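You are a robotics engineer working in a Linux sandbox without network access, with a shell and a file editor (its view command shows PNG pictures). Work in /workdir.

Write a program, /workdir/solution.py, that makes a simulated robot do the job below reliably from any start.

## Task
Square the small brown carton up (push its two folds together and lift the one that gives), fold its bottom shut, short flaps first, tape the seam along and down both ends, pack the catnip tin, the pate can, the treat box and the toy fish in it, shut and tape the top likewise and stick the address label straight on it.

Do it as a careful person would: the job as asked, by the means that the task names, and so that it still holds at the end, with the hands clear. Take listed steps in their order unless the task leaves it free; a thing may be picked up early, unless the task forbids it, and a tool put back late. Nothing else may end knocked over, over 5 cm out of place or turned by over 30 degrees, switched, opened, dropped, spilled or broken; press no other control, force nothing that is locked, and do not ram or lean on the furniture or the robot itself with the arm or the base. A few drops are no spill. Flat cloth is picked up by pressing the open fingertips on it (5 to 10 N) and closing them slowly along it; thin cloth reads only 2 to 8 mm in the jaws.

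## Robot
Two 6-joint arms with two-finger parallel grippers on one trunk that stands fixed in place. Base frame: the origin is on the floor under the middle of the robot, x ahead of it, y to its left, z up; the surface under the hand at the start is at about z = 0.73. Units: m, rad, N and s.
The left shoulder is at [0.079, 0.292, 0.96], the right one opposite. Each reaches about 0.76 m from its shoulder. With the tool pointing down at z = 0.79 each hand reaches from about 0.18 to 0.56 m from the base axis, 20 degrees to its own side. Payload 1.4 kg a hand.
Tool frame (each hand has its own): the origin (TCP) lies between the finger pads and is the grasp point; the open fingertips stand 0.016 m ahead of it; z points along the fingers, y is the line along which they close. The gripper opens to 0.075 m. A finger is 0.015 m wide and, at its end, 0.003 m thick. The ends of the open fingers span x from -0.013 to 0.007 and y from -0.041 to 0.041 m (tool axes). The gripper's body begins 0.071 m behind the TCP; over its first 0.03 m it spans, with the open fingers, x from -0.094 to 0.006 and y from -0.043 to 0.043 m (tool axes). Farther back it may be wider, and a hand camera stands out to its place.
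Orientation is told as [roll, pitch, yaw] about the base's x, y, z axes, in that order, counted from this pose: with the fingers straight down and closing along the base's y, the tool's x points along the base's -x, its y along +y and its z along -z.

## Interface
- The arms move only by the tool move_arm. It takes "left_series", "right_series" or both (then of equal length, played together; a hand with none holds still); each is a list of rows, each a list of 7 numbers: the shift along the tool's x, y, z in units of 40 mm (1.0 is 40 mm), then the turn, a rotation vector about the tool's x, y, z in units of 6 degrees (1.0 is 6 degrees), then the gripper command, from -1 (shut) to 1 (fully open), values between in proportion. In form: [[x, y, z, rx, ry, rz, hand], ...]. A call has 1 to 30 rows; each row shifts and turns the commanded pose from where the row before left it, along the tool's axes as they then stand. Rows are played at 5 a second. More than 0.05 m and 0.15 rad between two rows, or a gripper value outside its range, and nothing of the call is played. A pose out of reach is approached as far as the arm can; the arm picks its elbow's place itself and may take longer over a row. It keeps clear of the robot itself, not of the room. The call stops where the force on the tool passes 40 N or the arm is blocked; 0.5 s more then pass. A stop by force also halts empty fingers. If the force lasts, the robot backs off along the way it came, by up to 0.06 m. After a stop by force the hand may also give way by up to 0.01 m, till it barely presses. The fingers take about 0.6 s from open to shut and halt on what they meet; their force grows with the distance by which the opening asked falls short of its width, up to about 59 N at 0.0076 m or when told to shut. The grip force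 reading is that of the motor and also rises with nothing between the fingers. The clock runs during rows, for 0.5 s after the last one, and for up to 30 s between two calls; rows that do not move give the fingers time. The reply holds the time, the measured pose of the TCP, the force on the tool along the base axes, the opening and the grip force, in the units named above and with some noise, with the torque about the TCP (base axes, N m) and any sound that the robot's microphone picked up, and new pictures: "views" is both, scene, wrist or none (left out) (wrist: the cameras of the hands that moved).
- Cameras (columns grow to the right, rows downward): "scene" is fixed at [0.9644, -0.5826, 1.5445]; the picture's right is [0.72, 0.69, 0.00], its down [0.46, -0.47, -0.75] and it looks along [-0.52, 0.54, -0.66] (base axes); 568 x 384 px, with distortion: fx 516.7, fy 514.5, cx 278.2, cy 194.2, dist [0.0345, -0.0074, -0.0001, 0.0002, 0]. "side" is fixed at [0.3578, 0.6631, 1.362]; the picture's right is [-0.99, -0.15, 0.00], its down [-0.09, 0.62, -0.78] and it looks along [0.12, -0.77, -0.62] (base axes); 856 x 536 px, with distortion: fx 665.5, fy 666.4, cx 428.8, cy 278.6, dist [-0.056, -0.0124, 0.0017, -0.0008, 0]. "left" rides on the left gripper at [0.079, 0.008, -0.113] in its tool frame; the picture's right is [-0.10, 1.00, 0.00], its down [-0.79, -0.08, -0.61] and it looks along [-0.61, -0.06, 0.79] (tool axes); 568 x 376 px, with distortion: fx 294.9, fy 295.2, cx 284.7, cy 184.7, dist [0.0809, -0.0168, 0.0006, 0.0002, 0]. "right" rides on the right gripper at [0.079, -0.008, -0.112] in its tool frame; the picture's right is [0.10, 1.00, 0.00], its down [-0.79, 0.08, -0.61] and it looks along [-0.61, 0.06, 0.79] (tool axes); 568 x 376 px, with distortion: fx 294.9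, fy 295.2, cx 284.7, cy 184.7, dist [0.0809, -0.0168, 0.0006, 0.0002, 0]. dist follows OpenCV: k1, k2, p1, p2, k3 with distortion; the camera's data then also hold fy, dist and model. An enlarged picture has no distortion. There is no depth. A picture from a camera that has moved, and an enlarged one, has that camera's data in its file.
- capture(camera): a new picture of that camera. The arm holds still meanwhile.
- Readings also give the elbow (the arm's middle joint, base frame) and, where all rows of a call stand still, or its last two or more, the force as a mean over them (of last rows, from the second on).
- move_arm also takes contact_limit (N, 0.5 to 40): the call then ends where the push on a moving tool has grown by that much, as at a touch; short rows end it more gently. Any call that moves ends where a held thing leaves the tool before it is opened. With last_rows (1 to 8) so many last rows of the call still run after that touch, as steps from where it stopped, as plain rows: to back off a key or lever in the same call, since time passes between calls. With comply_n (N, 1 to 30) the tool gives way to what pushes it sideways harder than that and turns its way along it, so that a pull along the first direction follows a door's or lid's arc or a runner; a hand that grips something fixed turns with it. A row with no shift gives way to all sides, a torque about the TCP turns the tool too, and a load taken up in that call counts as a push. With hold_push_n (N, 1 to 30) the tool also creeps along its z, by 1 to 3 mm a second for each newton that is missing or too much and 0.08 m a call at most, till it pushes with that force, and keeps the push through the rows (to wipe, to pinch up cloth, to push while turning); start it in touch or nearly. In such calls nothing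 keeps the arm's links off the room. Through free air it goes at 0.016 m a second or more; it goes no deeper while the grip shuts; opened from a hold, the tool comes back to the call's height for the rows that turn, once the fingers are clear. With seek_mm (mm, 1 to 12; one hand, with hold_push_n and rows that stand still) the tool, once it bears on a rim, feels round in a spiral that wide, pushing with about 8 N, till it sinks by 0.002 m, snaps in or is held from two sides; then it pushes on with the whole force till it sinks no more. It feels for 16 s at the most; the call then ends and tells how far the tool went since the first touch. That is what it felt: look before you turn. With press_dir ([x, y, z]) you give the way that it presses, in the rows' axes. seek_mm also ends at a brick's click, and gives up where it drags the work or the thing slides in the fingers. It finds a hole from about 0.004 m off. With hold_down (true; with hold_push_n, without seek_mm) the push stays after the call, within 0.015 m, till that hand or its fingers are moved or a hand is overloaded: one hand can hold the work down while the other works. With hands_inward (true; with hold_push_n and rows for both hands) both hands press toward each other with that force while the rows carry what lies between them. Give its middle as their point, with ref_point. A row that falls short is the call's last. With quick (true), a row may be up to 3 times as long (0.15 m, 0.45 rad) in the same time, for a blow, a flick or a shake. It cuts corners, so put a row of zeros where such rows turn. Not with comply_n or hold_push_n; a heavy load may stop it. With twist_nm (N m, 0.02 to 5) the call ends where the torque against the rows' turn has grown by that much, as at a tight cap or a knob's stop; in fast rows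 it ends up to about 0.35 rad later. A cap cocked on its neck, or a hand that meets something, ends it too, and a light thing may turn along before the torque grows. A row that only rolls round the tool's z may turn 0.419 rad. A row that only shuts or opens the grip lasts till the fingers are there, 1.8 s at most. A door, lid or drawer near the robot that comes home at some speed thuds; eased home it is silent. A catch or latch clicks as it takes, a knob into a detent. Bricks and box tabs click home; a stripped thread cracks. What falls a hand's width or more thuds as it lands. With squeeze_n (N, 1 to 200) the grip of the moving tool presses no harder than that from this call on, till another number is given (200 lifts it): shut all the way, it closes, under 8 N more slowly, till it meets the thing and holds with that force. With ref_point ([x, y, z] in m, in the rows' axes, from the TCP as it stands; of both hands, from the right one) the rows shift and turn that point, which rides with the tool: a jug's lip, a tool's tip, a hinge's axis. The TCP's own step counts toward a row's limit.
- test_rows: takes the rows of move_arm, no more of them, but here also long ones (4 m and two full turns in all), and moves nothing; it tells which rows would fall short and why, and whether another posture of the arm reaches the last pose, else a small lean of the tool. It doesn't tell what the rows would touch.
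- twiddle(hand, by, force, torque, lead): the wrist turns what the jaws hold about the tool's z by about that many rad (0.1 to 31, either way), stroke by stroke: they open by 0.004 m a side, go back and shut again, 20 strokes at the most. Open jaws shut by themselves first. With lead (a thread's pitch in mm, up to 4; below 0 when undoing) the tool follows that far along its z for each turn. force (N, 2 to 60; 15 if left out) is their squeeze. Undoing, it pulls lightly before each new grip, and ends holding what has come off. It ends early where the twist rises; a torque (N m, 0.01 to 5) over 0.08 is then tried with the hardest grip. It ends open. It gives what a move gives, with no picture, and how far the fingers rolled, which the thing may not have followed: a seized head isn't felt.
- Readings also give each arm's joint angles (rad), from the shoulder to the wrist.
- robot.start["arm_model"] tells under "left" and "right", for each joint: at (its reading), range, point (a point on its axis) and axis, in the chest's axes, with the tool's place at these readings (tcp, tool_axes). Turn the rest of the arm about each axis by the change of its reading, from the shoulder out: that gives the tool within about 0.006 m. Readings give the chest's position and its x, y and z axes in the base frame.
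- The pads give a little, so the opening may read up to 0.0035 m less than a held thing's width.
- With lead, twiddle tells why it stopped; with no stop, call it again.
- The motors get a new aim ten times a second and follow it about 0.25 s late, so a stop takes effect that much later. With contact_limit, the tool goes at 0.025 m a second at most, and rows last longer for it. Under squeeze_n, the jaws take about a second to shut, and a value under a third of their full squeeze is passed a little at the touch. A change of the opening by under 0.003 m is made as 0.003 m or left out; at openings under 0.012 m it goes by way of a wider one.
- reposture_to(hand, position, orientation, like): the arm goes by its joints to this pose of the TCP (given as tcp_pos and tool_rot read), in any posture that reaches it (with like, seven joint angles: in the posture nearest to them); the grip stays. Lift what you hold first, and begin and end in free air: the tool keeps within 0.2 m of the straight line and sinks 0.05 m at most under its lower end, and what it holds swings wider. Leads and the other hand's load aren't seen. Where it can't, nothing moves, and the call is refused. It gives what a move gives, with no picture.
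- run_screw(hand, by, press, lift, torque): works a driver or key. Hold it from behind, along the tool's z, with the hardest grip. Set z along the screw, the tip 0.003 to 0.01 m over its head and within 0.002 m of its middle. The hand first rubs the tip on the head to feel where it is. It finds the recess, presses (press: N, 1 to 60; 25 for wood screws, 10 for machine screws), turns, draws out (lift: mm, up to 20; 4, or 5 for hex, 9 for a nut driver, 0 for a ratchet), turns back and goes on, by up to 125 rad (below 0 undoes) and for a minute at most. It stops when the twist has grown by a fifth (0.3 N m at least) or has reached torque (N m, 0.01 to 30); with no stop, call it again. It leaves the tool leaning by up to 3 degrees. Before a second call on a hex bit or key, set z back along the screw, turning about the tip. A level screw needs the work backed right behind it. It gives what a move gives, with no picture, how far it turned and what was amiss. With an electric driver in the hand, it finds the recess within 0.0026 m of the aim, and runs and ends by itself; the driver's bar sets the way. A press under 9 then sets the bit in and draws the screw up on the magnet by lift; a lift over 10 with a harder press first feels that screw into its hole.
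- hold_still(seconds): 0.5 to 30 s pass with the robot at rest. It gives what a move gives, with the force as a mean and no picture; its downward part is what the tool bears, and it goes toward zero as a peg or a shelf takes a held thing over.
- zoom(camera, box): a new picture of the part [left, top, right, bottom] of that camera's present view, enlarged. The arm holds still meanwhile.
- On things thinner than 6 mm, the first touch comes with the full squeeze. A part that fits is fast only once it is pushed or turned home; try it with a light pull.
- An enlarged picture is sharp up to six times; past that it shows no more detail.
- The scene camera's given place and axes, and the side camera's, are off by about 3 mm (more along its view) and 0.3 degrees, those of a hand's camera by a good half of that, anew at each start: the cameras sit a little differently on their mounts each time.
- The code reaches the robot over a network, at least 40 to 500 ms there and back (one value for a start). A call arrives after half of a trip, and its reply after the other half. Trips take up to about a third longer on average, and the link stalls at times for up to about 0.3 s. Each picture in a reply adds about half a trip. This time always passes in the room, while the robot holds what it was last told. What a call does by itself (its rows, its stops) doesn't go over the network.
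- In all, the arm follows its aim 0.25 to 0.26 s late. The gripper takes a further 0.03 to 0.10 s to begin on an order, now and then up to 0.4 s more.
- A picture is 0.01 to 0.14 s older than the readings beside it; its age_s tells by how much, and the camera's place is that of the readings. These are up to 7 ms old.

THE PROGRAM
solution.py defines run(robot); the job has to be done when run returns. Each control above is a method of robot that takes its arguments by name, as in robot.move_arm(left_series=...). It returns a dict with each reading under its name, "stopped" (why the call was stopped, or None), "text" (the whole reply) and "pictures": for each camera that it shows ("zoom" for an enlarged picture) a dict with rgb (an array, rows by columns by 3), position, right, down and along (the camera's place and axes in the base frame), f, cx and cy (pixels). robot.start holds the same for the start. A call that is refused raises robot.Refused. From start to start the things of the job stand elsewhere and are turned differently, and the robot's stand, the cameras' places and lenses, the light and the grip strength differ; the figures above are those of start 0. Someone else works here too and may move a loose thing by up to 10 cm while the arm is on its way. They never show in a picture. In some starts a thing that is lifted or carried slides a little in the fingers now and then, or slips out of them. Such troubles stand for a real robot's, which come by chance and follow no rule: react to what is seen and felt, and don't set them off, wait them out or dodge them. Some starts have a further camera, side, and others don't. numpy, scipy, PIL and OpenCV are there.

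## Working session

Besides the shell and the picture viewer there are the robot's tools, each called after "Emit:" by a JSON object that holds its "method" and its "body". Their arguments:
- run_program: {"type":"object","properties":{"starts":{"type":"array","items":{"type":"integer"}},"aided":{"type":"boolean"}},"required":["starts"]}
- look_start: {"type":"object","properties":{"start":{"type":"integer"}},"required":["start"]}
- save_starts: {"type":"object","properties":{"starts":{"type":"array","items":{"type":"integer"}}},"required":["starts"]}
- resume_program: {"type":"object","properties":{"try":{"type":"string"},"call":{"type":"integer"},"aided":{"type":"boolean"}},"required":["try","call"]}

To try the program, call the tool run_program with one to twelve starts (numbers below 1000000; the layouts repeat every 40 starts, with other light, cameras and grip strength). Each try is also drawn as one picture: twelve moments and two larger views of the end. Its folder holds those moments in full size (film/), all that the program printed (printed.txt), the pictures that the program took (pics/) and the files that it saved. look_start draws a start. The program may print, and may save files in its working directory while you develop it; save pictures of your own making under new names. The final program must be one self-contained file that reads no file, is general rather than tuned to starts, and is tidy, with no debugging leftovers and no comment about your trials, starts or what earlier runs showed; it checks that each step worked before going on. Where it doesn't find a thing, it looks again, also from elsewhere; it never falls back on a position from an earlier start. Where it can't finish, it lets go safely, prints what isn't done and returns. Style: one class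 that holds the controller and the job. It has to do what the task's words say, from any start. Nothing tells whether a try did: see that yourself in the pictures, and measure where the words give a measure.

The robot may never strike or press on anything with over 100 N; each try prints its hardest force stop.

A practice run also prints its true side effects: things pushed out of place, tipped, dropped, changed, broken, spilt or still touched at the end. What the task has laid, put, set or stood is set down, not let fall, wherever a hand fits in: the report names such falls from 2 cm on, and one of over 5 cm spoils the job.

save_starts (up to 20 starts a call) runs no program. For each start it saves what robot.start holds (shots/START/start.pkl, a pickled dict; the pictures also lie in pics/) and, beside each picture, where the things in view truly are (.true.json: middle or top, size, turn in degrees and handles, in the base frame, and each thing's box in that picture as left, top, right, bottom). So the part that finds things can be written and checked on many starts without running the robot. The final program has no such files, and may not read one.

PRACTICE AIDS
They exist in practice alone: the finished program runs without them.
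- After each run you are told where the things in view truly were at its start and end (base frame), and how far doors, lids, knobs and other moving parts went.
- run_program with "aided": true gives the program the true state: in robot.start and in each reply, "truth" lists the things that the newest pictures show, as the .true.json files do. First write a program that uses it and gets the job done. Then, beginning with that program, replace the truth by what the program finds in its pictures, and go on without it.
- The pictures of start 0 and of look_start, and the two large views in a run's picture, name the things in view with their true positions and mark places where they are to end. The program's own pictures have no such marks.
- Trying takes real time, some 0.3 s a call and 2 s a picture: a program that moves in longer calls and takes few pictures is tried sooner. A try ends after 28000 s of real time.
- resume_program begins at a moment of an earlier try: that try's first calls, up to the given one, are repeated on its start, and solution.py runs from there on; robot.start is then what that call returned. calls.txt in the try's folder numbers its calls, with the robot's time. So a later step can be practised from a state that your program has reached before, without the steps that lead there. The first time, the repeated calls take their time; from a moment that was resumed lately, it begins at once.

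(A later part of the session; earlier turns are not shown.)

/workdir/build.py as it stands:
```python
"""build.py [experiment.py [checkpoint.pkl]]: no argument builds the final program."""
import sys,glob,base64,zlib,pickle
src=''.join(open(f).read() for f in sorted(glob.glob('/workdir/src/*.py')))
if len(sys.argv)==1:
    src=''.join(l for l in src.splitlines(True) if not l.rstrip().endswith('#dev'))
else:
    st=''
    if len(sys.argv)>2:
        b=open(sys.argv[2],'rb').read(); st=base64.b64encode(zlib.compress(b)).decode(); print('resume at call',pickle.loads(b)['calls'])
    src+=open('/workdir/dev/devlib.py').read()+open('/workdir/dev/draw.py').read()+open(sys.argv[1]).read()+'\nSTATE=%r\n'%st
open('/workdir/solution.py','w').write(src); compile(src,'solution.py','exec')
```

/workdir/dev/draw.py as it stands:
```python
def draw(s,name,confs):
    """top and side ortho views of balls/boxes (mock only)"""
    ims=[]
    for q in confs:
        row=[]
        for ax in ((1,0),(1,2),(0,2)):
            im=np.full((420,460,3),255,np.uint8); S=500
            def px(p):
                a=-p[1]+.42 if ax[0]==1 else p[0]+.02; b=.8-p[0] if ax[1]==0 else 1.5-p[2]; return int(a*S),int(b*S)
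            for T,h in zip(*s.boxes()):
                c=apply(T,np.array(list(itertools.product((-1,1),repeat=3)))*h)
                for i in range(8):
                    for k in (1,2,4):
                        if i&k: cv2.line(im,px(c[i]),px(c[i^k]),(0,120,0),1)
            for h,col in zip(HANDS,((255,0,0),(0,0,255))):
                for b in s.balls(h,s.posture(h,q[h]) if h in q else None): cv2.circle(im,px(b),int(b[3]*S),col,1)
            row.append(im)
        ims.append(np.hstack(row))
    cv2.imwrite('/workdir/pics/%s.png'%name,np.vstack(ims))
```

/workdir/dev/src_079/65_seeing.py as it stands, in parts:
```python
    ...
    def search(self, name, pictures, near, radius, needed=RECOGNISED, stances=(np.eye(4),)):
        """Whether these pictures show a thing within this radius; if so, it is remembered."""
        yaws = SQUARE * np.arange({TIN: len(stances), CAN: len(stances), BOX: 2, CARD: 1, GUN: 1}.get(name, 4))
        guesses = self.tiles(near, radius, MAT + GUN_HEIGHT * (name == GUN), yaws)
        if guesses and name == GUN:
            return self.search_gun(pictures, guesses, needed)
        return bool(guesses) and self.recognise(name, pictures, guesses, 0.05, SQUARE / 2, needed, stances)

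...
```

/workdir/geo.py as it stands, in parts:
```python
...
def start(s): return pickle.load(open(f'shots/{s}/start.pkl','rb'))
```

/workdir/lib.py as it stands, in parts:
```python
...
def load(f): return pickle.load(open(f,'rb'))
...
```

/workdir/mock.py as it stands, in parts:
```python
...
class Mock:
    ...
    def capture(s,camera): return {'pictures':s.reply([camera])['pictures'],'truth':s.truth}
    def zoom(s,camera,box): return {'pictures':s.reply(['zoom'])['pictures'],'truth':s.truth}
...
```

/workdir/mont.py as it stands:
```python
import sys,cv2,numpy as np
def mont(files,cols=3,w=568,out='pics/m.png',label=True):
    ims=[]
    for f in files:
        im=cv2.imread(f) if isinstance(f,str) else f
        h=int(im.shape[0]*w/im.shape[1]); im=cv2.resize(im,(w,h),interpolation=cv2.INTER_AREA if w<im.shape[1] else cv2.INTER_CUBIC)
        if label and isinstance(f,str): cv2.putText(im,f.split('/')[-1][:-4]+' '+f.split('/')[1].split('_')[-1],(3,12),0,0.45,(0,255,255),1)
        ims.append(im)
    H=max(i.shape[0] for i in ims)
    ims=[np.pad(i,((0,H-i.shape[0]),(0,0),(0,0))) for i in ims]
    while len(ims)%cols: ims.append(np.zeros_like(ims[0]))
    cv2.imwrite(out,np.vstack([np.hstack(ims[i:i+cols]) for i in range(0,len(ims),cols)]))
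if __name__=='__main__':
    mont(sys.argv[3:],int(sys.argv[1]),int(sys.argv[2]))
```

```bash
cd /workdir && show(){ awk -v a=$2 -v b=$3 '{n=substr($1,2)+0} n>=a&&n<=b' runs/$1/notes.txt | sed -E 's/^\[([0-9]+) [0-9]+s\]/\1/' | cut -c1-150; }; show 080_start124 300 343; echo ....; show 080_start124 755 790; echo ....; show 080_start130 360 385
```

```text
300 see tape gun 0.71 [0.2   0.541] -59 
307 travel left room -0.002
311 see grip 0.45 0
312 pick tape 0.81 [0.06, 0, 1.22, 0.95] [0, -0.06, 1.3, 0.95]
312 pick right 0.71 [0.4]
318 shut right tip [0.48  0.097 0.962] err mm [ 2.3 -5.2 -3.7] deg [-0.6  0.3 -0.4] F [6.2, 1.3, 2.5] open 0.0745
319 shut right tip [0.461 0.097 0.934] err mm [ 2.5 -0.5  1.4] deg [ 0.4  0.5 -0.5] F [-2.0, -3.0, 6.2] open 0.0745
320 SNAP shut 
321 shut right tip [0.461 0.089 0.924] err mm [8.2 4.2 0.8] deg [ 0.7 -1.1 -0.8] F [-0.5, 2.3, 5.9] open 0.0745
322 shut right tip [0.461 0.081 0.917] err mm [8.3 5.  1.5] deg [ 0.8 -1.2 -0.8] F [-2.1, 0.7, 11.2] open 0.0748
323 shut right tip [0.461 0.083 0.918] err mm [8.8 6.9 6.4] deg [ 2.5 -1.5  0. ] F [2.7, 1.8, 18.0] open 0.0748
324 SNAP shut 
325 shut right tip [0.462 0.083 0.916] err mm [9.7 7.2 5.1] deg [ 2.5 -2.3  0.5] F [0.9, 1.0, 12.9] open 0.075
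326 SNAP shut 
332 roll -177 [-124.    2.  -52.] rip
333 roll -168 [-124.    2.  -48.] None
334 roll -158 [-124.    2.  -39.] rip
335 roll -148 [-124.    1.  -29.] None
336 roll -138 [-125.    1.  -19.] rip
337 roll -126 [-120.   -8.    3.] None
338 roll -110 [-119.    2.    3.] None
339 roll -98 [-118.    5.    2.] None
340 roll -90 [-117.    3.    2.] None
341 roll -78 [-116.    3.    2.] None
341 TROUBLE the roller has left its way require < roll < tape_seam < achieve
342 SNAP trouble 
....
764 see tape gun 0.67 [0.2   0.535] -60 
766 see tape gun 0.7 [0.2   0.536] -60 
772 TEXT stopped in row 2 (left hand): the force on the tool passed its limit at 40 N (the readings are from after the stop); the commanded pose is no
774 travel left room -0.0054
780 see grip 0.46 4
781 see carton 0.69 [0.393 0.032 0.784] yaw 27 up 1 shear 90 [50. 95. 50. 93.]
781 pick tape -0.21 [0.06, 0, 1.22, 0.95] [0, -0.06, 1.3, 0.95]
781 pick right 1 [0.4]
787 shut right tip [0.471 0.08  0.89 ] err mm [ 3.2 -4.8  0.5] deg [-0.4 -0.8 -0.6] F [0.8, -1.4, 3.8] open 0.075
788 shut right tip [0.45  0.079 0.859] err mm [ 1.5 -2.4  1.1] deg [ 0.4  0.8 -0.8] F [-3.3, -3.6, 7.2] open 0.0748
789 SNAP shut 
790 shut right tip [0.447 0.073 0.849] err mm [5.7 2.8 0.9] deg [ 0.4 -0.5 -0.9] F [-3.5, 0.2, 7.1] open 0.075
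....
360 shut right tip [0.459 0.057 0.915] err mm [-2.1 -2.9 -0.2] deg [-0.7  0.1 -0.3] F [1.3, 0.7, 10.2] open 0.0749
361 shut right tip [0.458 0.06  0.915] err mm [-3.6 -0.3  4. ] deg [ 0.5 -0.2  0.8] F [1.4, 0.5, 16.9] open 0.0749
362 SNAP shut 
368 roll -177 [-115.   -0.  -48.] rip
369 roll -168 [-115.    2.  -46.] None
370 roll -158 [-115.    3.  -40.] rip
371 roll -148 [-114.    4.  -33.] None
372 roll -138 [-113.   -1.  -16.] None
373 roll -126 [-111.   -8.    5.] None
374 roll -110 [-97.  -1.   9.] None
375 roll -98 [-89.   3.   9.] None
376 roll -90 [-86.   0.  10.] rip
377 roll -78 [-79.  -0.  10.] None
378 roll -64 [-67.  -1.  10.] rip
379 roll -50 [-53.  -0.  10.] rip
382 roll -30 [-33.   0.  10.] rip
383 roll -5 [-8.  0. 10.] rip
384 roll 20 [16. -0. 10.] rip
385 roll 40 [34. -1. 10.] rip, rip
```

```bash
cd /workdir && grep -H "TROUBLE" runs/07[13578]_start*/notes.txt runs/080*/notes.txt | grep "tape_seam" | sed -E 's/runs.//; s/.notes.txt:/ /; s/ require.*//' | cut -c1-150; cat > w/n8.py <<'E'
import re,glob,numpy as np
P=[]
for f in sorted(glob.glob('runs/07[13578]_start*/notes.txt')+glob.glob('runs/08*_start*/notes.txt')):
    cur=None
    for l in open(f):
        m=re.search(r'\[(\d+) \d+s\] roll (-?\d+) \[(.*?)\] (.*)',l)
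        if m:
            if m[2]=='-177': cur={}; P.append((f.split('/')[1],m[1],cur))
            if cur is not None: cur[int(m[2])]=np.array(m[3].split(),float)
print(len(P))
R=[]
for run,n,c in P:
    if -78 in c: R.append((c[-158][0],run,n,[f'{c[k][0]:.0f},{c[k][2]:.0f}' for k in (-158,-138,-126,-110,-98,-90,-78,-64,-50) if k in c],c[-90][0]))
R.sort(key=lambda r:r[-1])
for r in R[:16]: print(*r[1:3],*r[3])
print(np.percentile([r[0] for r in R],[0,10,50,90,100]), np.percentile([r[-1] for r in R],[0,10,50,90,100]))
E
./r w/n8.py; sed -n 99,108p src/00_head.py; sed -n '/^def run_at/,/^def /p' src/*.py
```

```text
071_start146 [683 1734s] TROUBLE the right arm has no room for its next move
075_start88 [705 1575s] TROUBLE the tape gun is not where it was
075_start92 [307 688s] TROUBLE the tape gun is not in the hand check_hold < send < send < travel < reach < raise_gun < tape_seam < achieve
077_start101 [354 801s] TROUBLE the carton is not where it was
077_start101 [434 990s] TROUBLE a move did not finish: out of reach, approached as far as the arm can: row 5 (row 5: the arm would meet the other arm;
077_start101 [457 1044s] TROUBLE the tape gun is not where it was
077_start101 [564 1360s] TROUBLE the tape gun is not in the hand
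077_start101 [626 1506s] TROUBLE the tape gun is not where it was
077_start101 [726 1817s] TROUBLE the tape gun is nowhere to be seen
077_start60 [320 818s] TROUBLE the carton is not where it was
077_start60 [392 966s] TROUBLE the tape does not stick
077_start61 [387 843s] TROUBLE the tape does not stick
078_start101 [798 1906s] TROUBLE the tape has torn
078_start98 [755 2083s] TROUBLE a move did not finish: out of reach, approached as far as the arm can: row 3 (row 3: the arm would meet the other arm;
080_start124 [341 856s] TROUBLE the roller has left its way
94
080_start124 332 -124,-39 -125,-19 -120,3 -119,3 -118,2 -117,2 -116,2
073_start141 350 -118,-40 -116,-16 -116,6 -100,12 -92,9 -89,10 -85,10 -71,10 -58,10
073_start141 705 -116,-35 -115,-11 -113,10 -101,12 -92,10 -89,11 -85,11 -71,11 -58,11
078_start93 357 -118,-40 -117,-17 -116,3 -102,9 -92,10 -89,10 -81,11 -66,11 -54,10
071_start53 322 -119,-42 -116,-14 -116,7 -99,13 -91,9 -88,10 -81,9 -68,10 -55,9
075_start77 311 -118,-43 -118,-19 -117,2 -100,14 -88,15 -88,16 -81,16 -69,16 -56,15
077_start61 354 -119,-39 -117,-14 -113,7 -99,12 -90,12 -88,13 -83,13 -71,13 -57,13
080_start130 738 -114,-38 -114,-15 -115,4 -101,11 -91,9 -88,11 -82,10 -70,10 -56,10
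073_start91 710 -121,-32 -120,-14 -114,8 -99,14 -91,11 -87,11 -80,11 -66,11 -53,11
075_start98 646 -119,-34 -118,-13 -115,8 -101,15 -90,11 -87,12 -81,12 -67,12 -54,12
078_start93 723 -116,-39 -115,-12 -109,9 -96,15 -90,10 -87,10 -79,10 -66,10 -52,10
071_start146 330 -122,-34 -122,-17 -117,5 -100,15 -90,12 -86,12 -78,12 -65,12 -50,12
071_start191 328 -119,-37 -118,-16 -115,8 -99,16 -89,9 -86,10 -80,10 -66,10 -52,10
071_start53 664 -116,-36 -114,-13 -113,7 -98,12 -88,10 -86,11 -78,11 -65,11 -51,11
071_start75 310 -119,-38 -116,-13 -115,4 -99,14 -91,11 -86,11 -80,11 -67,11 -54,11
071_start75 677 -118,-37 -117,-12 -114,3 -100,12 -92,10 -86,10 -81,10 -66,10 -53,10
[-126. -123. -120. -116. -114.] [-117.  -87.  -84.  -82.  -77.]
# The seam's frame lies on the middle of the closed end. The roller's way is counted from there.
SEAM = np.array([[1, 0, 0, 0], [0, 1, 0, 0], [0, 0, 1, LONG_HINGE + BOARD / 2], [0, 0, 0, 1]])
SEAM_END = LENGTH / 2 + BOARD
HANDOVER, CORNER, TAPE_RUN = -0.05, SEAM_END + ROLLER_RADIUS * SQUARE / 2, 0.177
ROUND_CORNER = np.array([-0.03, -0.02, -0.008, 0.008, 0.02, 0.028, 0.04])  # stations, and the roller's forces there
ROLLER_PRESS, ROLLER_DRIVE = (5.5, 4.5, 1, 0.3, 2.5, 5.5, 5.5), (0, 0, 0.5, 1.5, 1.5, 1, 0.5)

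LABEL, FEEDER, CARD = "address label", "label feeder", "instruction card"
WEIGHT = {TIN: 0.3, CAN: 0.8, BOX: 0.4, FISH: 0.1, GUN: 4.0, LABEL: 0.0}
LABEL_ASIDE, LABEL_DRAW, LABEL_HOLDS = 0.03, 0.045, ((0.043, 0), (0.015, 0), (-0.012, 0))
def run_at(place):
    """How far a roller at this place in the seam's frame has come along its way."""
    return np.sign(place[0]) * (min(abs(place[0]), CORNER) + max(0, 0.009 - place[2]))


def label_grasp(skew, pitch, flip):
```

```bash
cd /workdir && cat > w/n9.py <<'E'
from w.pd import *
import sys
run,a,b=sys.argv[1],int(sys.argv[2]),int(sys.argv[3])
for e in load('runs/%s/log.pkl'%run):
    if a<=e['n']<=b:
        r=e['r']; print(e['n'],e['moved'],np.round(r['left_tcp_pos'],3),r['left_contact_force'],r['left_opening'],r.get('heard'),(r['stopped'] or '')[:60])
E
./r w/n9.py 080_start124 764 780; ./r w/n9.py 080_start124 327 345; ls runs/080_start124 | head -80 | tr '\n' ' '
```

```text
764 ['left'] [0.236 0.505 0.817] [-0.7, 0.1, 0.1] 0.0417 None 
765 ['left'] [0.231 0.494 0.813] [0.7, 2.4, -0.9] 0.0498 None 
766 ['left'] [0.231 0.494 0.813] [1.0, 2.6, -0.5] 0.0498 None 
767 ['left'] [0.231 0.494 0.788] [-0.2, 1.2, 0.8] 0.0498 None 
768 ['left'] [0.231 0.497 0.753] [0.2, 1.1, 0.5] 0.0498 None 
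769 ['left'] [0.232 0.497 0.753] [0.1, 1.1, 1.9] 0.0498 None 
770 ['left'] [0.232 0.496 0.753] [-0.5, 0.5, 2.9] 0.0498 None 
771 ['left'] [0.232 0.497 0.753] [0.3, 1.3, 5.5] 0.0252 None 
772 ['left'] [0.233 0.499 0.754] [0.1, -0.3, -2.8] 0.0218 None stopped in row 2 (left hand): the force on the tool passed i
773 ['left', 'right'] [0.232 0.498 0.754] [-1.1, 0.4, 2.5] 0.0218 None 
774 ['left'] [0.232 0.495 0.784] [-0.8, 1.0, -6.0] 0.0218 None 
775 ['left'] [0.281 0.042 1.1  ] [1.3, -1.1, -1.6] 0.0218 None 
776 ['left'] [0.207 0.032 1.093] [0.1, -0.4, -2.1] 0.0218 None 
777 ['left'] [0.209 0.031 1.109] [-0.3, 0.3, -5.3] 0.0218 None 
778 ['left'] [0.21  0.031 1.106] [-0.2, -1.1, -3.2] 0.0218 None 
779 ['left'] [0.211 0.031 1.102] [-1.5, -0.4, -3.1] 0.0218 None 
780 ['left'] [0.211 0.031 1.102] [-0.2, 0.0, -1.8] 0.0218 None 
327 ['left'] [ 0.297 -0.035  1.036] [-0.8, -0.5, -2.2] 0.0218 None 
328 ['left'] [ 0.299 -0.036  1.048] [-0.4, -0.7, -5.4] 0.0218 None 
329 ['left'] [ 0.298 -0.035  1.052] [-0.8, -0.3, -6.3] 0.0218 None 
330 ['left'] [ 0.297 -0.036  1.052] [0.3, 0.1, -5.8] 0.0218 None 
331 ['left'] [ 0.307 -0.029  1.047] [-5.0, -0.1, -4.2] 0.0218 None 
332 ['left'] [ 0.307 -0.03   1.046] [-4.8, -0.5, -4.9] 0.0218 rip 
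333 ['left'] [ 0.308 -0.031  1.051] [-3.1, -1.6, -6.7] 0.0218 None 
334 ['left'] [ 0.308 -0.031  1.06 ] [-2.5, -1.3, -6.9] 0.0218 rip 
335 ['left'] [ 0.309 -0.032  1.071] [-3.2, -2.2, -7.5] 0.0218 None 
336 ['left'] [ 0.31  -0.032  1.08 ] [-5.0, -3.3, -6.8] 0.0218 rip 
337 ['left'] [ 0.312 -0.032  1.103] [-0.9, -0.1, -6.8] 0.0218 None 
338 ['left'] [ 0.315 -0.026  1.102] [-2.0, -0.8, -7.4] 0.0218 None 
339 ['left'] [ 0.319 -0.022  1.1  ] [-5.6, 0.1, -5.5] 0.0218 None 
340 ['left'] [ 0.323 -0.022  1.1  ] [-7.0, -0.3, -4.9] 0.0218 None 
341 ['left'] [ 0.329 -0.02   1.1  ] [-8.4, -0.5, -3.1] 0.0218 None 
343 ['left', 'right'] [ 0.325 -0.023  1.099] [0.0, 0.1, -2.9] 0.0218 None 
344 ['left', 'right'] [0.308 0.018 1.126] [0.4, -2.7, -2.1] 0.0218 None 
345 ['right'] [0.306 0.018 1.123] [1.3, -1.5, -2.5] 0.0218 None 
calls.txt ck_1.pkl ck_10.pkl ck_11.pkl ck_12.pkl ck_13.pkl ck_14.pkl ck_15.pkl ck_2.pkl ck_3.pkl ck_4.pkl ck_5.pkl ck_6.pkl ck_7.pkl ck_8.pkl ck_9.pkl data.pkl film film.png log.pkl notes.txt pics printed.txt s0175_pinch_side.jpg s0177_mid_side.jpg s0179_up_side.jpg s0198_fold1_side.jpg s0208_fold2_side.jpg s0224_crease_side.jpg s0277_fold1_side.jpg s0291_fold2_side.jpg s0320_shut_side.jpg s0324_shut_side.jpg s0326_shut_side.jpg s0342_trouble_side.jpg s0363_slid_side.jpg s0388_shut_side.jpg s0392_shut_side.jpg s0449_hang_side.jpg s0463_pinch_side.jpg s0465_mid_side.jpg s0467_up_side.jpg s0490_spread_side.jpg s0517_spread_side.jpg s0551_in_side.jpg s0579_in_side.jpg s0603_in_side.jpg s0629_in_side.jpg s0662_fold1_side.jpg s0672_fold2_side.jpg s0690_crease_side.jpg s0723_fold1_side.jpg s0733_fold2_side.jpg s0789_shut_side.jpg s0793_shut_side.jpg s0871_take_scene.jpg s0872_take_side.jpg s0877_hang_scene.jpg s0878_hang_side.jpg s0880_laid_scene.jpg s0881_laid_side.jpg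 s0885_held_scene.jpg s0886_held_side.jpg s0888_out_scene.jpg s0889_out_side.jpg s0904_done_scene.jpg s0905_done_side.jpg solution.py w_left_1.jpg w_left_10.jpg w_left_11.jpg w_left_12.jpg w_left_13.jpg w_left_14.jpg w_left_15.jpg w_left_16.jpg w_left_17.jpg w_left_18.jpg w_left_19.jpg w_left_2.jpg 
```

```bash
cd /workdir && cat > w/n8.py <<'E'
import re,glob,sys,numpy as np
np.set_printoptions(linewidth=200,suppress=True)
def passes(pat):
    P=[]
    for f in sorted(glob.glob(f'runs/{pat}_start*/notes.txt')):
        cur=None
        for l in open(f):
            m=re.search(r'\[(\d+) \d+s\] roll (-?\d+) \[(.*?)\] (.*)',l)
            if m:
                if m[2]=='-177': cur={}; P.append((f.split('/')[1],m[1],cur))
                if cur is not None: cur[int(m[2])]=np.array(m[3].split(),float)
    return P
ST=(-177,-158,-138,-126,-110,-98,-90,-78,-64)
for pat in sys.argv[1:]:
    P=passes(pat); F=[c for _,_,c in P if -64 in c]; print(pat,len(P),len(F))
    for k in ST:
        A=np.array([c[k]-(c[-158][0],0,c[-64][2]) for c in F])
        print(k,*[f'{n} {np.percentile(A[:,i],[0,10,50,90,100]).round()}' for i,n in enumerate('xyz')])
    if len(P)<8:
        for run,n,c in P: print(run,n,*[f'{c[k][0]:.0f},{c[k][1]:.0f},{c[k][2]:.0f}' for k in ST if k in c])
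E
./r w/n8.py '07[13578]' 080; python3 mont.py 3 560 runs/080_start124/s0326_shut_side.jpg runs/080_start124/s0342_trouble_side.jpg runs/080_start124/s0392_shut_side.jpg
```

```text
07[13578] 89 88
-177 x [-1. -1.  0.  0.  1.] y [-3. -1.  2.  4.  6.] z [-77. -68. -63. -59. -56.]
-158 x [0. 0. 0. 0. 0.] y [-3. -1.  1.  3.  5.] z [-59. -51. -47. -44. -37.]
-138 x [-1.  0.  1.  2.  3.] y [-7. -4. -1.  1.  3.] z [-35. -30. -26. -22. -20.]
-126 x [1. 2. 5. 7. 9.] y [-11.  -9.  -7.  -5.  -1.] z [-17.  -8.  -4.  -2.   0.]
-110 x [15. 18. 22. 25. 26.] y [-6. -1.  0.  1.  3.] z [-2. -1.  2.  4.  6.]
-98 x [24. 27. 31. 35. 37.] y [-1.  1.  4.  5.  7.] z [-2. -1. -1.  0.  0.]
-90 x [27. 30. 36. 41. 42.] y [-2. -2.  0.  1.  2.] z [-1.  0.  0.  0.  1.]
-78 x [31. 37. 42. 48. 49.] y [-2. -1. -1.  0.  1.] z [-1.  0.  0.  0.  1.]
-64 x [45. 50. 56. 60. 63.] y [-2. -1.  0.  1.  2.] z [0. 0. 0. 0. 0.]
080 5 4
-177 x [-1. -1.  0.  0.  0.] y [-2. -1. -0.  2.  3.] z [-70. -68. -60. -58. -58.]
-158 x [0. 0. 0. 0. 0.] y [1. 2. 3. 4. 5.] z [-56. -54. -49. -46. -45.]
-138 x [0. 1. 2. 2. 2.] y [-3. -3. -2.  1.  2.] z [-31. -30. -28. -25. -25.]
-126 x [-1.  1.  4.  6.  7.] y [-8. -8. -7. -6. -6.] z [-12. -10.  -6.  -5.  -5.]
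-110 x [13. 14. 18. 24. 26.] y [-2. -2. -2. -0.  0.] z [-3. -3. -2.  0.  1.]
-98 x [23. 24. 28. 35. 37.] y [-1. -0.  2.  3.  3.] z [-1. -1. -1. -1. -1.]
-90 x [26. 27. 32. 38. 39.] y [-1. -1. -1. -0.  0.] z [-1. -1.  0.  1.  1.]
-78 x [32. 33. 39. 45. 46.] y [-1. -1. -0.  1.  2.] z [-1. -1.  0.  0.  0.]
-64 x [44. 45. 52. 57. 58.] y [-1. -1. -0.  1.  2.] z [0. 0. 0. 0. 0.]
080_start124 332 -124,2,-52 -124,2,-39 -125,1,-19 -120,-8,3 -119,2,3 -118,5,2 -117,3,2 -116,3,2
080_start124 398 -120,3,-57 -120,1,-43 -118,-3,-18 -116,-8,1 -101,-2,10 -91,-1,12 -84,-1,12 -78,-0,12 -64,0,13
080_start124 798 -121,-2,-48 -121,3,-30 -119,2,-14 -114,-6,8 -95,0,13 -84,1,14 -82,-1,15 -75,2,15 -63,2,15
080_start130 368 -115,-0,-48 -115,3,-40 -113,-1,-16 -111,-8,5 -97,-1,9 -89,3,9 -86,0,10 -79,-0,10 -67,-1,10
080_start130 738 -115,-0,-48 -114,5,-38 -114,-2,-15 -115,-6,4 -101,-2,11 -91,2,9 -88,-1,11 -82,-1,10 -70,-1,10
```

View /workdir/pics/m.png

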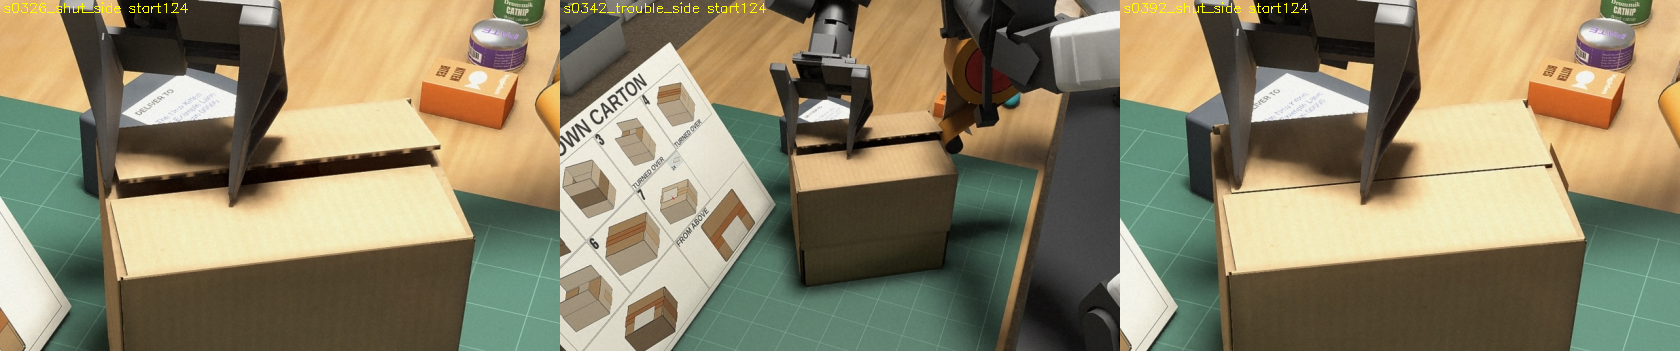

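```bash
cd /workdir && sed -n 62,68p src/00_head.py; sed -n '/^def press_pose/,/^def /p' src/*.py; grep -h "pick tape" runs/07[13578]_start*/notes.txt runs/080*/notes.txt | sed -E 's/.*tape \S+ (\[[^]]*\]).*/\1/' | sort | uniq -c; cat > solution.py <<'E'
import cv2, numpy as np
def run(robot):
    print(robot.start["text"])
    for cam in ("scene", "side"):
        try:
            p = robot.capture(camera=cam)["pictures"][cam]
        except Exception as e:
            print(e); continue
        d = np.array([0.40, 0.06, 0.88]) - p["position"]
        u = p["cx"] + p["f"] * (d @ p["right"]) / (d @ p["along"]); v = p["cy"] + p["f"] * (d @ p["down"]) / (d @ p["along"])
        r = 0.2 * p["f"] / (d @ p["along"])
        z = robot.zoom(camera=cam, box=[int(max(0,u - r)), int(max(0,v - .75*r)), int(u + r), int(v + .75*r)])["pictures"]["zoom"]
        cv2.imwrite(f"peek_{cam}.png", z["rgb"][..., ::-1])
E
```

```text
# Carton.
CARTON = "carton"
LENGTH, WIDTH, BOARD, FLAP, SLOT = 0.21, 0.15, 0.0035, 0.076, 0.002
LONG_HINGE, SHORT_HINGE = 0.0507, 0.047
FLAT, HALF_OPEN, SQUARE, CREASED = 0.035, 0.55, np.pi / 2, 1.6
LONG, SHORT = 0, 1
UPRIGHT, UPTURNED, ON_LONG_WALL, ON_SHORT_WALL = STANCES = range(4)
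def press_pose(along, across, bearing, tilt):
    """Tool pose in the seam's frame with both fingertips on the carton's top."""
    return level(along, across, 0, bearing) @ tool(0 * Z, X * np.sin(tilt) - Z * np.cos(tilt), Y)


def dabs(place, spots, tilt, bearing, roll):
      1 [0.04, 0, 1.22, 0.95]
      1 [0.06, 0, 0.96, 0.95]
     78 [0.06, 0, 1.1, 0.95]
     17 [0.06, 0, 1.22, 0.95]
```

Emit:
{"method": "resume_program", "body": {"try": "079_start130", "call": 309}}

```text
start 130: the program ran to its end; ended at 805 s after 4 calls; force stops 0; side effects: kitten carton back bottom is still touched; kitten carton front bottom is still touched; craft tape gun is still touched; picture: runs/081_start130/film.png
truly, at the start (base frame, m): small brown carton middle [0.483, 0.185, 0.734], turned -106.0 degrees; catnip tin middle [0.403, -0.113, 0.75], turned 77.0 degrees; small brown carton inside top [0.44, 0.197, 0.81], turned -106.0 degrees; pate can middle [0.391, -0.215, 0.747], turned 114.0 degrees; treat box middle [0.67, 0.013, 0.748], turned -162.0 degrees; toy fish middle [0.302, -0.079, 0.743], turned -103.0 degrees; address label middle [0.64, -0.14, 0.807], turned -84.0 degrees; small brown carton front bottom flap middle [0.398, 0.21, 0.734], turned to 0.0 degrees (shut 90.0, open 0.0); small brown carton back bottom flap middle [0.355, 0.066, 0.743], turned to 0.0 degrees (shut 90.0, open 0.0); small brown carton left bottom flap middle [0.41, 0.238, 0.74], turned to 0.0 degrees (shut 90.0, open 0.0); small brown carton left wall middle [0.491, 0.214, 0.74], turned to 2.0 degrees (shut 90.0, open 0.0); small brown carton back wall middle [0.441, 0.041, 0.743], turned to 178.0 degrees (shut 90.0, open 0.0); small brown carton left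 top flap middle [0.573, 0.19, 0.74], turned to 0.0 degrees (shut 90.0, open 0.0); small brown carton front top flap middle [0.568, 0.16, 0.734], turned to 0.0 degrees (shut 90.0, open 0.0); small brown carton back top flap middle [0.526, 0.016, 0.743], turned to 0.0 degrees (shut 90.0, open 0.0); small brown carton right top flap middle [0.514, -0.012, 0.736], turned to -0.0 degrees (shut 90.0, open 0.0)
truly, at the end (base frame, m): small brown carton middle [0.383, 0.119, 0.858], turned -156.0 degrees; catnip tin middle [0.388, -0.365, 0.748], turned 48.0 degrees; small brown carton inside top [0.414, 0.049, 0.903], turned -156.0 degrees; pate can middle [0.425, -0.489, 0.745], turned 95.0 degrees; treat box middle [0.332, -0.299, 0.746], turned 170.0 degrees; toy fish middle [0.328, -0.455, 0.741], turned -130.0 degrees; address label middle [0.64, -0.14, 0.807], turned -84.0 degrees; small brown carton left bottom flap middle [0.478, 0.077, 0.901], turned to 96.0 degrees (shut 90.0, open 0.0); small brown carton back bottom flap middle [0.431, 0.014, 0.909], turned to 90.7 degrees (shut 90.0, open 0.0); small brown carton front bottom flap middle [0.398, 0.085, 0.909], turned to 90.6 degrees (shut 90.0, open 0.0); red tape gun middle [0.301, -0.002, 1.067], turned -148.0 degrees; small brown carton left wall middle [0.512, 0.093, 0.858], turned to 90.3 degrees (shut 90.0, open 0.0); small brown carton back wall middle [0.446, -0.021, 0.858], turned to 89.7 degrees (shut 90.0, open 0.0); small brown carton right bottom flap middle [0.352, 0.022, 0.902], turned to 95.0 degrees (shut 90.0, open 0.0); small brown carton left top flap middle [0.512, 0.093, 0.774], turned to 0.7 degrees (shut 90.0, open 0.0); small brown carton right wall middle [0.317, 0.006, 0.858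], turned to 90.3 degrees (shut 90.0, open 0.0)
truly, parts that move: small brown carton front bottom flap turns from 90 (shut) to 0 (open) degrees: 0 at the start, -12.2 to 90.6 on the way, 90.6 at the end; small brown carton back bottom flap turns from 90 (shut) to 0 (open) degrees: 0 at the start, -15.7 to 90.7 on the way, 90.7 at the end; small brown carton left bottom flap turns from 90 (shut) to 0 (open) degrees: 0 at the start, 0 to 159 on the way, 96 at the end; small brown carton left wall turns from 90 (shut) to 0 (open) degrees: 2 at the start, 2 to 135 on the way, 90.3 at the end; small brown carton back wall turns from 90 (shut) to 0 (open) degrees: 178 at the start, 45 to 178 on the way, 89.7 at the end; small brown carton left top flap turns from 90 (shut) to 0 (open) degrees: 0 at the start, 0 to 0.8 on the way, 0.7 at the end; small brown carton front top flap turns from 90 (shut) to 0 (open) degrees: 0 at the start, -0.4 to 5.3 on the way, 0.8 at the end; small brown carton back top flap turns from 90 (shut) to 0 (open) degrees: 0 at the start, -1.2 to 3.9 on the way, 2.1 at the end
time: 802.6
left_tcp_pos: [0.2954, 0.0049, 1.151]
left_tool_rot: [-2.873, -1.427, 1.728]
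left_contact_force: [-2.7, 1.3, -2.9]
left_torque: [0.08, -0.06, 0.02]
left_opening: 0.0218
left_grasp_force: 56.5
left_joint angles: [0.696, -0.501, 0.0, 2.433, -0.515, 1.129, 0.103]
left_elbow: [-0.0219, 0.368, 1.192]
right_tcp_pos: [0.4571, 0.0571, 0.9217]
right_tool_rot: [0.051, -0.95, 1.475]
right_contact_force: [-0.2, 0.3, 14.7]
right_torque: [0.07, 0.1, 0.01]
right_opening: 0.0749
right_grasp_force: 0.1
right_joint angles: [0.559, 0.632, 0.0, 1.424, 0.424, 0.829, -0.675]
right_elbow: [0.209, -0.2072, 1.173]
left joints allow a turn about the tool's z of: [2.094, -1.92]
chest position: [-0.0002, -0.0, 0.9601]
chest axes: [[1.0, 0.0, 0.0002], [0.0, 1.0, 0.0], [-0.0002, 0.0, 1.0]]
```

```bash
cd /workdir && python3 build.py && cmp solution.py dev/final_079.py && D=$(ls -dt runs/*/ | head -1) && ls $D && python3 mont.py 2 700 ${D}peek_*.png
```

```text
calls.txt
film
film.png
peek_scene.png
peek_side.png
pics
printed.txt
solution.py
```

View /workdir/pics/m.png

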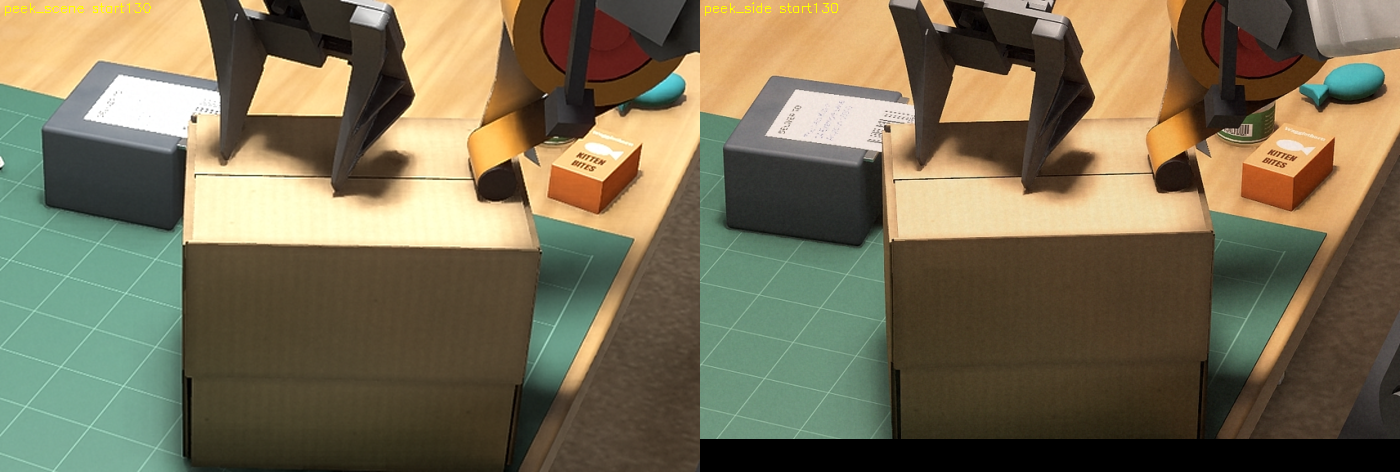

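```bash
cd /workdir && show(){ awk -v a=$2 -v b=$3 '{n=substr($1,2)+0} n>=a&&n<=b' runs/$1/notes.txt | sed -E 's/^\[([0-9]+) [0-9]+s\]/\1/' | grep -v "SNAP\|shut right" | cut -c1-110; }; show 077_start60 362 392; echo ...; show 077_start61 340 387; echo ...; show 078_start101 770 798; cat > solution.py <<'E'
import cv2, numpy as np
def run(robot):
    print(robot.start.get("heard"), robot.start["left_tcp_pos"], robot.start["left_contact_force"], robot.start["stopped"])
    p = robot.capture(camera="side")["pictures"]["side"]
    d = np.array([0.33, 0.01, 0.90]) - p["position"]
    u = p["cx"] + p["f"] * (d @ p["right"]) / (d @ p["along"]); v = p["cy"] + p["f"] * (d @ p["down"]) / (d @ p["along"])
    r = 0.12 * p["f"] / (d @ p["along"])
    z = robot.zoom(camera="side", box=[int(max(0,u - r)), int(max(0,v - .75*r)), int(u + r), int(v + .75*r)])["pictures"]["zoom"]
    cv2.imwrite("peek_side.png", z["rgb"][..., ::-1])
    cv2.imwrite("peek_right.png", robot.capture(camera="right")["pictures"]["right"]["rgb"][..., ::-1])
E
```

```text
362 roll -148 [-121.    1.  -26.] None
363 roll -138 [-122.    0.  -18.] rip
364 roll -126 [-114.   -7.    7.] None
365 roll -110 [-96.  -0.  13.] None
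366 roll -98 [-87.   4.  10.] None
367 roll -90 [-81.  -1.  11.] rip
368 roll -78 [-76.  -1.  10.] None
369 roll -64 [-63.   0.  10.] rip
370 roll -50 [-49.  -1.  10.] rip
373 roll -30 [-29.   0.  11.] rip
374 roll -5 [-3.  1. 10.] rip
375 roll 20 [17. -1. 10.] rip, rip
376 roll 40 [37.  1. 10.] rip
377 roll 60 [55.  1. 10.] rip
378 roll 75 [70.  0. 10.] rip
379 roll 88 [88. -0. 10.] rip
380 roll 98 [98. -1. 10.] None
381 roll 110 [117.  -0.   8.] None
382 roll 126 [120.   2.  -5.] None
383 roll 138 [118.   1. -13.] None
384 roll 146 [111.   3. -22.] rip
385 roll 158 [111.   0. -34.] None
386 roll 168 [111.  -2. -39.] None
387 roll 177 [111.  -3. -46.] None
388 roll 158 [105.  -4. -34.] None
389 roll 146 [ 95.  -2. -23.] None
390 roll 158 [ 94.  -3. -32.] None
391 roll 168 [ 94.  -3. -37.] None
392 roll 177 [ 93.  -2. -46.] None
392 TROUBLE the tape does not stick require < roll < tape_seam < achieve
...
354 roll -177 [-119.    2.  -53.] None
355 roll -168 [-119.    2.  -50.] None
356 roll -158 [-119.    2.  -39.] rip
357 roll -148 [-118.    0.  -30.] None
358 roll -138 [-117.   -2.  -14.] None
359 roll -126 [-113.   -7.    7.] None
360 roll -110 [-99.  -2.  12.] None
361 roll -98 [-90.   2.  12.] None
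362 roll -90 [-88.  -0.  13.] rip
363 roll -78 [-83.   1.  13.] rip
364 roll -64 [-71.   1.  13.] None
365 roll -50 [-57.   0.  13.] rip
368 roll -30 [-37.  -0.  13.] rip
369 roll -5 [-11.  -1.  12.] rip
370 roll 20 [13.  1. 12.] rip
371 roll 40 [31.  1. 12.] rip
372 roll 60 [53.  0. 11.] rip
373 roll 75 [68.  1. 11.] rip
374 roll 88 [81.  1. 11.] rip
375 roll 98 [94. -1. 11.] rip
376 roll 110 [115.  -1.   9.] None
377 roll 126 [123.  -1.  -6.] None
378 roll 138 [122.  -1. -11.] None
379 roll 146 [119.   0. -17.] rip
380 roll 158 [115.   2. -27.] None
381 roll 168 [115.   2. -38.] None
382 roll 177 [116.  -1. -47.] None
383 roll 158 [108.  -6. -32.] None
384 roll 146 [104.  -2. -22.] None
385 roll 158 [103.  -2. -32.] None
386 roll 168 [102.  -2. -38.] None
387 roll 177 [102.  -3. -47.] None
387 TROUBLE the tape does not stick require < roll < tape_seam < achieve
...
778 see grip 0.51 0
779 pick tape 1 [0.06, 0, 1.22, 0.95] [0, -0.06, 1.3, 0.95]
779 pick right 1 [0.4]
796 roll -177 [-115.    4.  -55.] rip
797 roll -168 [-115.    4.  -52.] None
798 TEXT heard: snap, rip
798 roll -158 [-114.    4.  -43.] snap, rip
798 TROUBLE the tape has torn require < roll < tape_seam < achieve
```

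Emit:
{"method": "resume_program", "body": {"try": "079_start130", "call": 310}}

```text
start 130: the program ran to its end; ended at 806 s after 3 calls; force stops 0; side effects: kitten carton back bottom is still touched; kitten carton front bottom is still touched; craft tape gun is still touched; picture: runs/082_start130/film.png
truly, at the start (base frame, m): small brown carton middle [0.483, 0.185, 0.734], turned -106.0 degrees; catnip tin middle [0.403, -0.113, 0.75], turned 77.0 degrees; small brown carton inside top [0.44, 0.197, 0.81], turned -106.0 degrees; pate can middle [0.391, -0.215, 0.747], turned 114.0 degrees; treat box middle [0.67, 0.013, 0.748], turned -162.0 degrees; toy fish middle [0.302, -0.079, 0.743], turned -103.0 degrees; address label middle [0.64, -0.14, 0.807], turned -84.0 degrees; small brown carton front bottom flap middle [0.398, 0.21, 0.734], turned to 0.0 degrees (shut 90.0, open 0.0); small brown carton back bottom flap middle [0.355, 0.066, 0.743], turned to 0.0 degrees (shut 90.0, open 0.0); small brown carton left bottom flap middle [0.41, 0.238, 0.74], turned to 0.0 degrees (shut 90.0, open 0.0); small brown carton left wall middle [0.491, 0.214, 0.74], turned to 2.0 degrees (shut 90.0, open 0.0); small brown carton back wall middle [0.441, 0.041, 0.743], turned to 178.0 degrees (shut 90.0, open 0.0); small brown carton left top flap middle [0.573, 0.19, 0.74], turned to 0.0 degrees (shut 90.0, open 0.0); small brown carton front top flap middle [0.568, 0.16, 0.734], turned to 0.0 degrees (shut 90.0, open 0.0); small brown carton back top flap middle [0.526, 0.016, 0.743], turned to 0.0 degrees (shut 90.0, open 0.0); small brown carton right top flap middle [0.514, -0.012, 0.736], turned to -0.0 degrees (shut 90.0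, open 0.0)
truly, at the end (base frame, m): small brown carton middle [0.383, 0.119, 0.858], turned -156.0 degrees; catnip tin middle [0.388, -0.365, 0.748], turned 48.0 degrees; small brown carton inside top [0.414, 0.049, 0.903], turned -156.0 degrees; treat box middle [0.332, -0.299, 0.746], turned 170.0 degrees; toy fish middle [0.328, -0.455, 0.741], turned -130.0 degrees; address label middle [0.64, -0.14, 0.807], turned -84.0 degrees; small brown carton left bottom flap middle [0.478, 0.077, 0.901], turned to 96.0 degrees (shut 90.0, open 0.0); small brown carton back bottom flap middle [0.431, 0.014, 0.909], turned to 90.7 degrees (shut 90.0, open 0.0); small brown carton front bottom flap middle [0.398, 0.085, 0.909], turned to 90.7 degrees (shut 90.0, open 0.0); red tape gun middle [0.305, -0.002, 1.067], turned -150.0 degrees; small brown carton left wall middle [0.512, 0.093, 0.858], turned to 90.3 degrees (shut 90.0, open 0.0); small brown carton back wall middle [0.446, -0.021, 0.858], turned to 89.7 degrees (shut 90.0, open 0.0); small brown carton right bottom flap middle [0.352, 0.022, 0.901], turned to 96.8 degrees (shut 90.0, open 0.0); small brown carton left top flap middle [0.512, 0.093, 0.774], turned to 0.7 degrees (shut 90.0, open 0.0); small brown carton right wall middle [0.317, 0.006, 0.858], turned to 90.3 degrees (shut 90.0, open 0.0); small brown carton front top flap middle [0.383, 0.119, 0.77], turned to 0.8 degrees (shut 90.0, open 0.0)
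truly, parts that move: small brown carton front bottom flap turns from 90 (shut) to 0 (open) degrees: 0 at the start, 0 to 90.7 on the way, 90.7 at the end; small brown carton back bottom flap turns from 90 (shut) to 0 (open) degrees: 0 at the start, 0 to 90.7 on the way, 90.7 at the end; small brown carton left bottom flap turns from 90 (shut) to 0 (open) degrees: 0 at the start, 0 to 96 on the way, 96 at the end; small brown carton left wall turns from 90 (shut) to 0 (open) degrees: 2 at the start, 2 to 90.3 on the way, 90.3 at the end; small brown carton back wall turns from 90 (shut) to 0 (open) degrees: 178 at the start, 89.7 to 178 on the way, 89.7 at the end; small brown carton left top flap turns from 90 (shut) to 0 (open) degrees: 0 at the start, 0 to 0.7 on the way, 0.7 at the end; small brown carton front top flap turns from 90 (shut) to 0 (open) degrees: 0 at the start, 0 to 0.8 on the way, 0.8 at the end; small brown carton back top flap turns from 90 (shut) to 0 (open) degrees: 0 at the start, 0 to 0 on the way, 0 at the end
snap, rip [0.2984, 0.005, 1.1491] [-2.8, 1.1, 1.9] None
```

```bash
cd /workdir && cp solution.py dev/peek.py; python3 build.py && cmp solution.py dev/final_079.py && D=$(ls -dt runs/*/ | head -1) && python3 mont.py 2 700 ${D}peek_*.png; sed -n 283,314p runs/079_start130/calls.txt | tr '\n' ';'
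```

```text
283 755.6 s move_arm;284 759.3 s move_arm;285 760.4 s move_arm;286 761.5 s move_arm;287 762.5 s move_arm;288 764.2 s move_arm;289 770.7 s move_arm;290 771.8 s move_arm;291 773.3 s move_arm;292 774.6 s move_arm;293 778.3 s move_arm;294 781.2 s move_arm;295 783.5 s move_arm;296 784.6 s move_arm;297 787.1 s move_arm;298 788.2 s move_arm;299 789.3 s move_arm;300 790.4 s move_arm;301 791.9 s move_arm;302 793.0 s move_arm;303 794.3 s move_arm;304 795.6 s move_arm;305 797.0 s move_arm;306 798.4 s move_arm;307 799.8 s move_arm;308 801.3 s move_arm;309 802.6 s move_arm;310 803.7 s move_arm;311 806.8 s move_arm;312 813.6 s move_arm;313 820.9 s move_arm;314 823.8 s move_arm;
```

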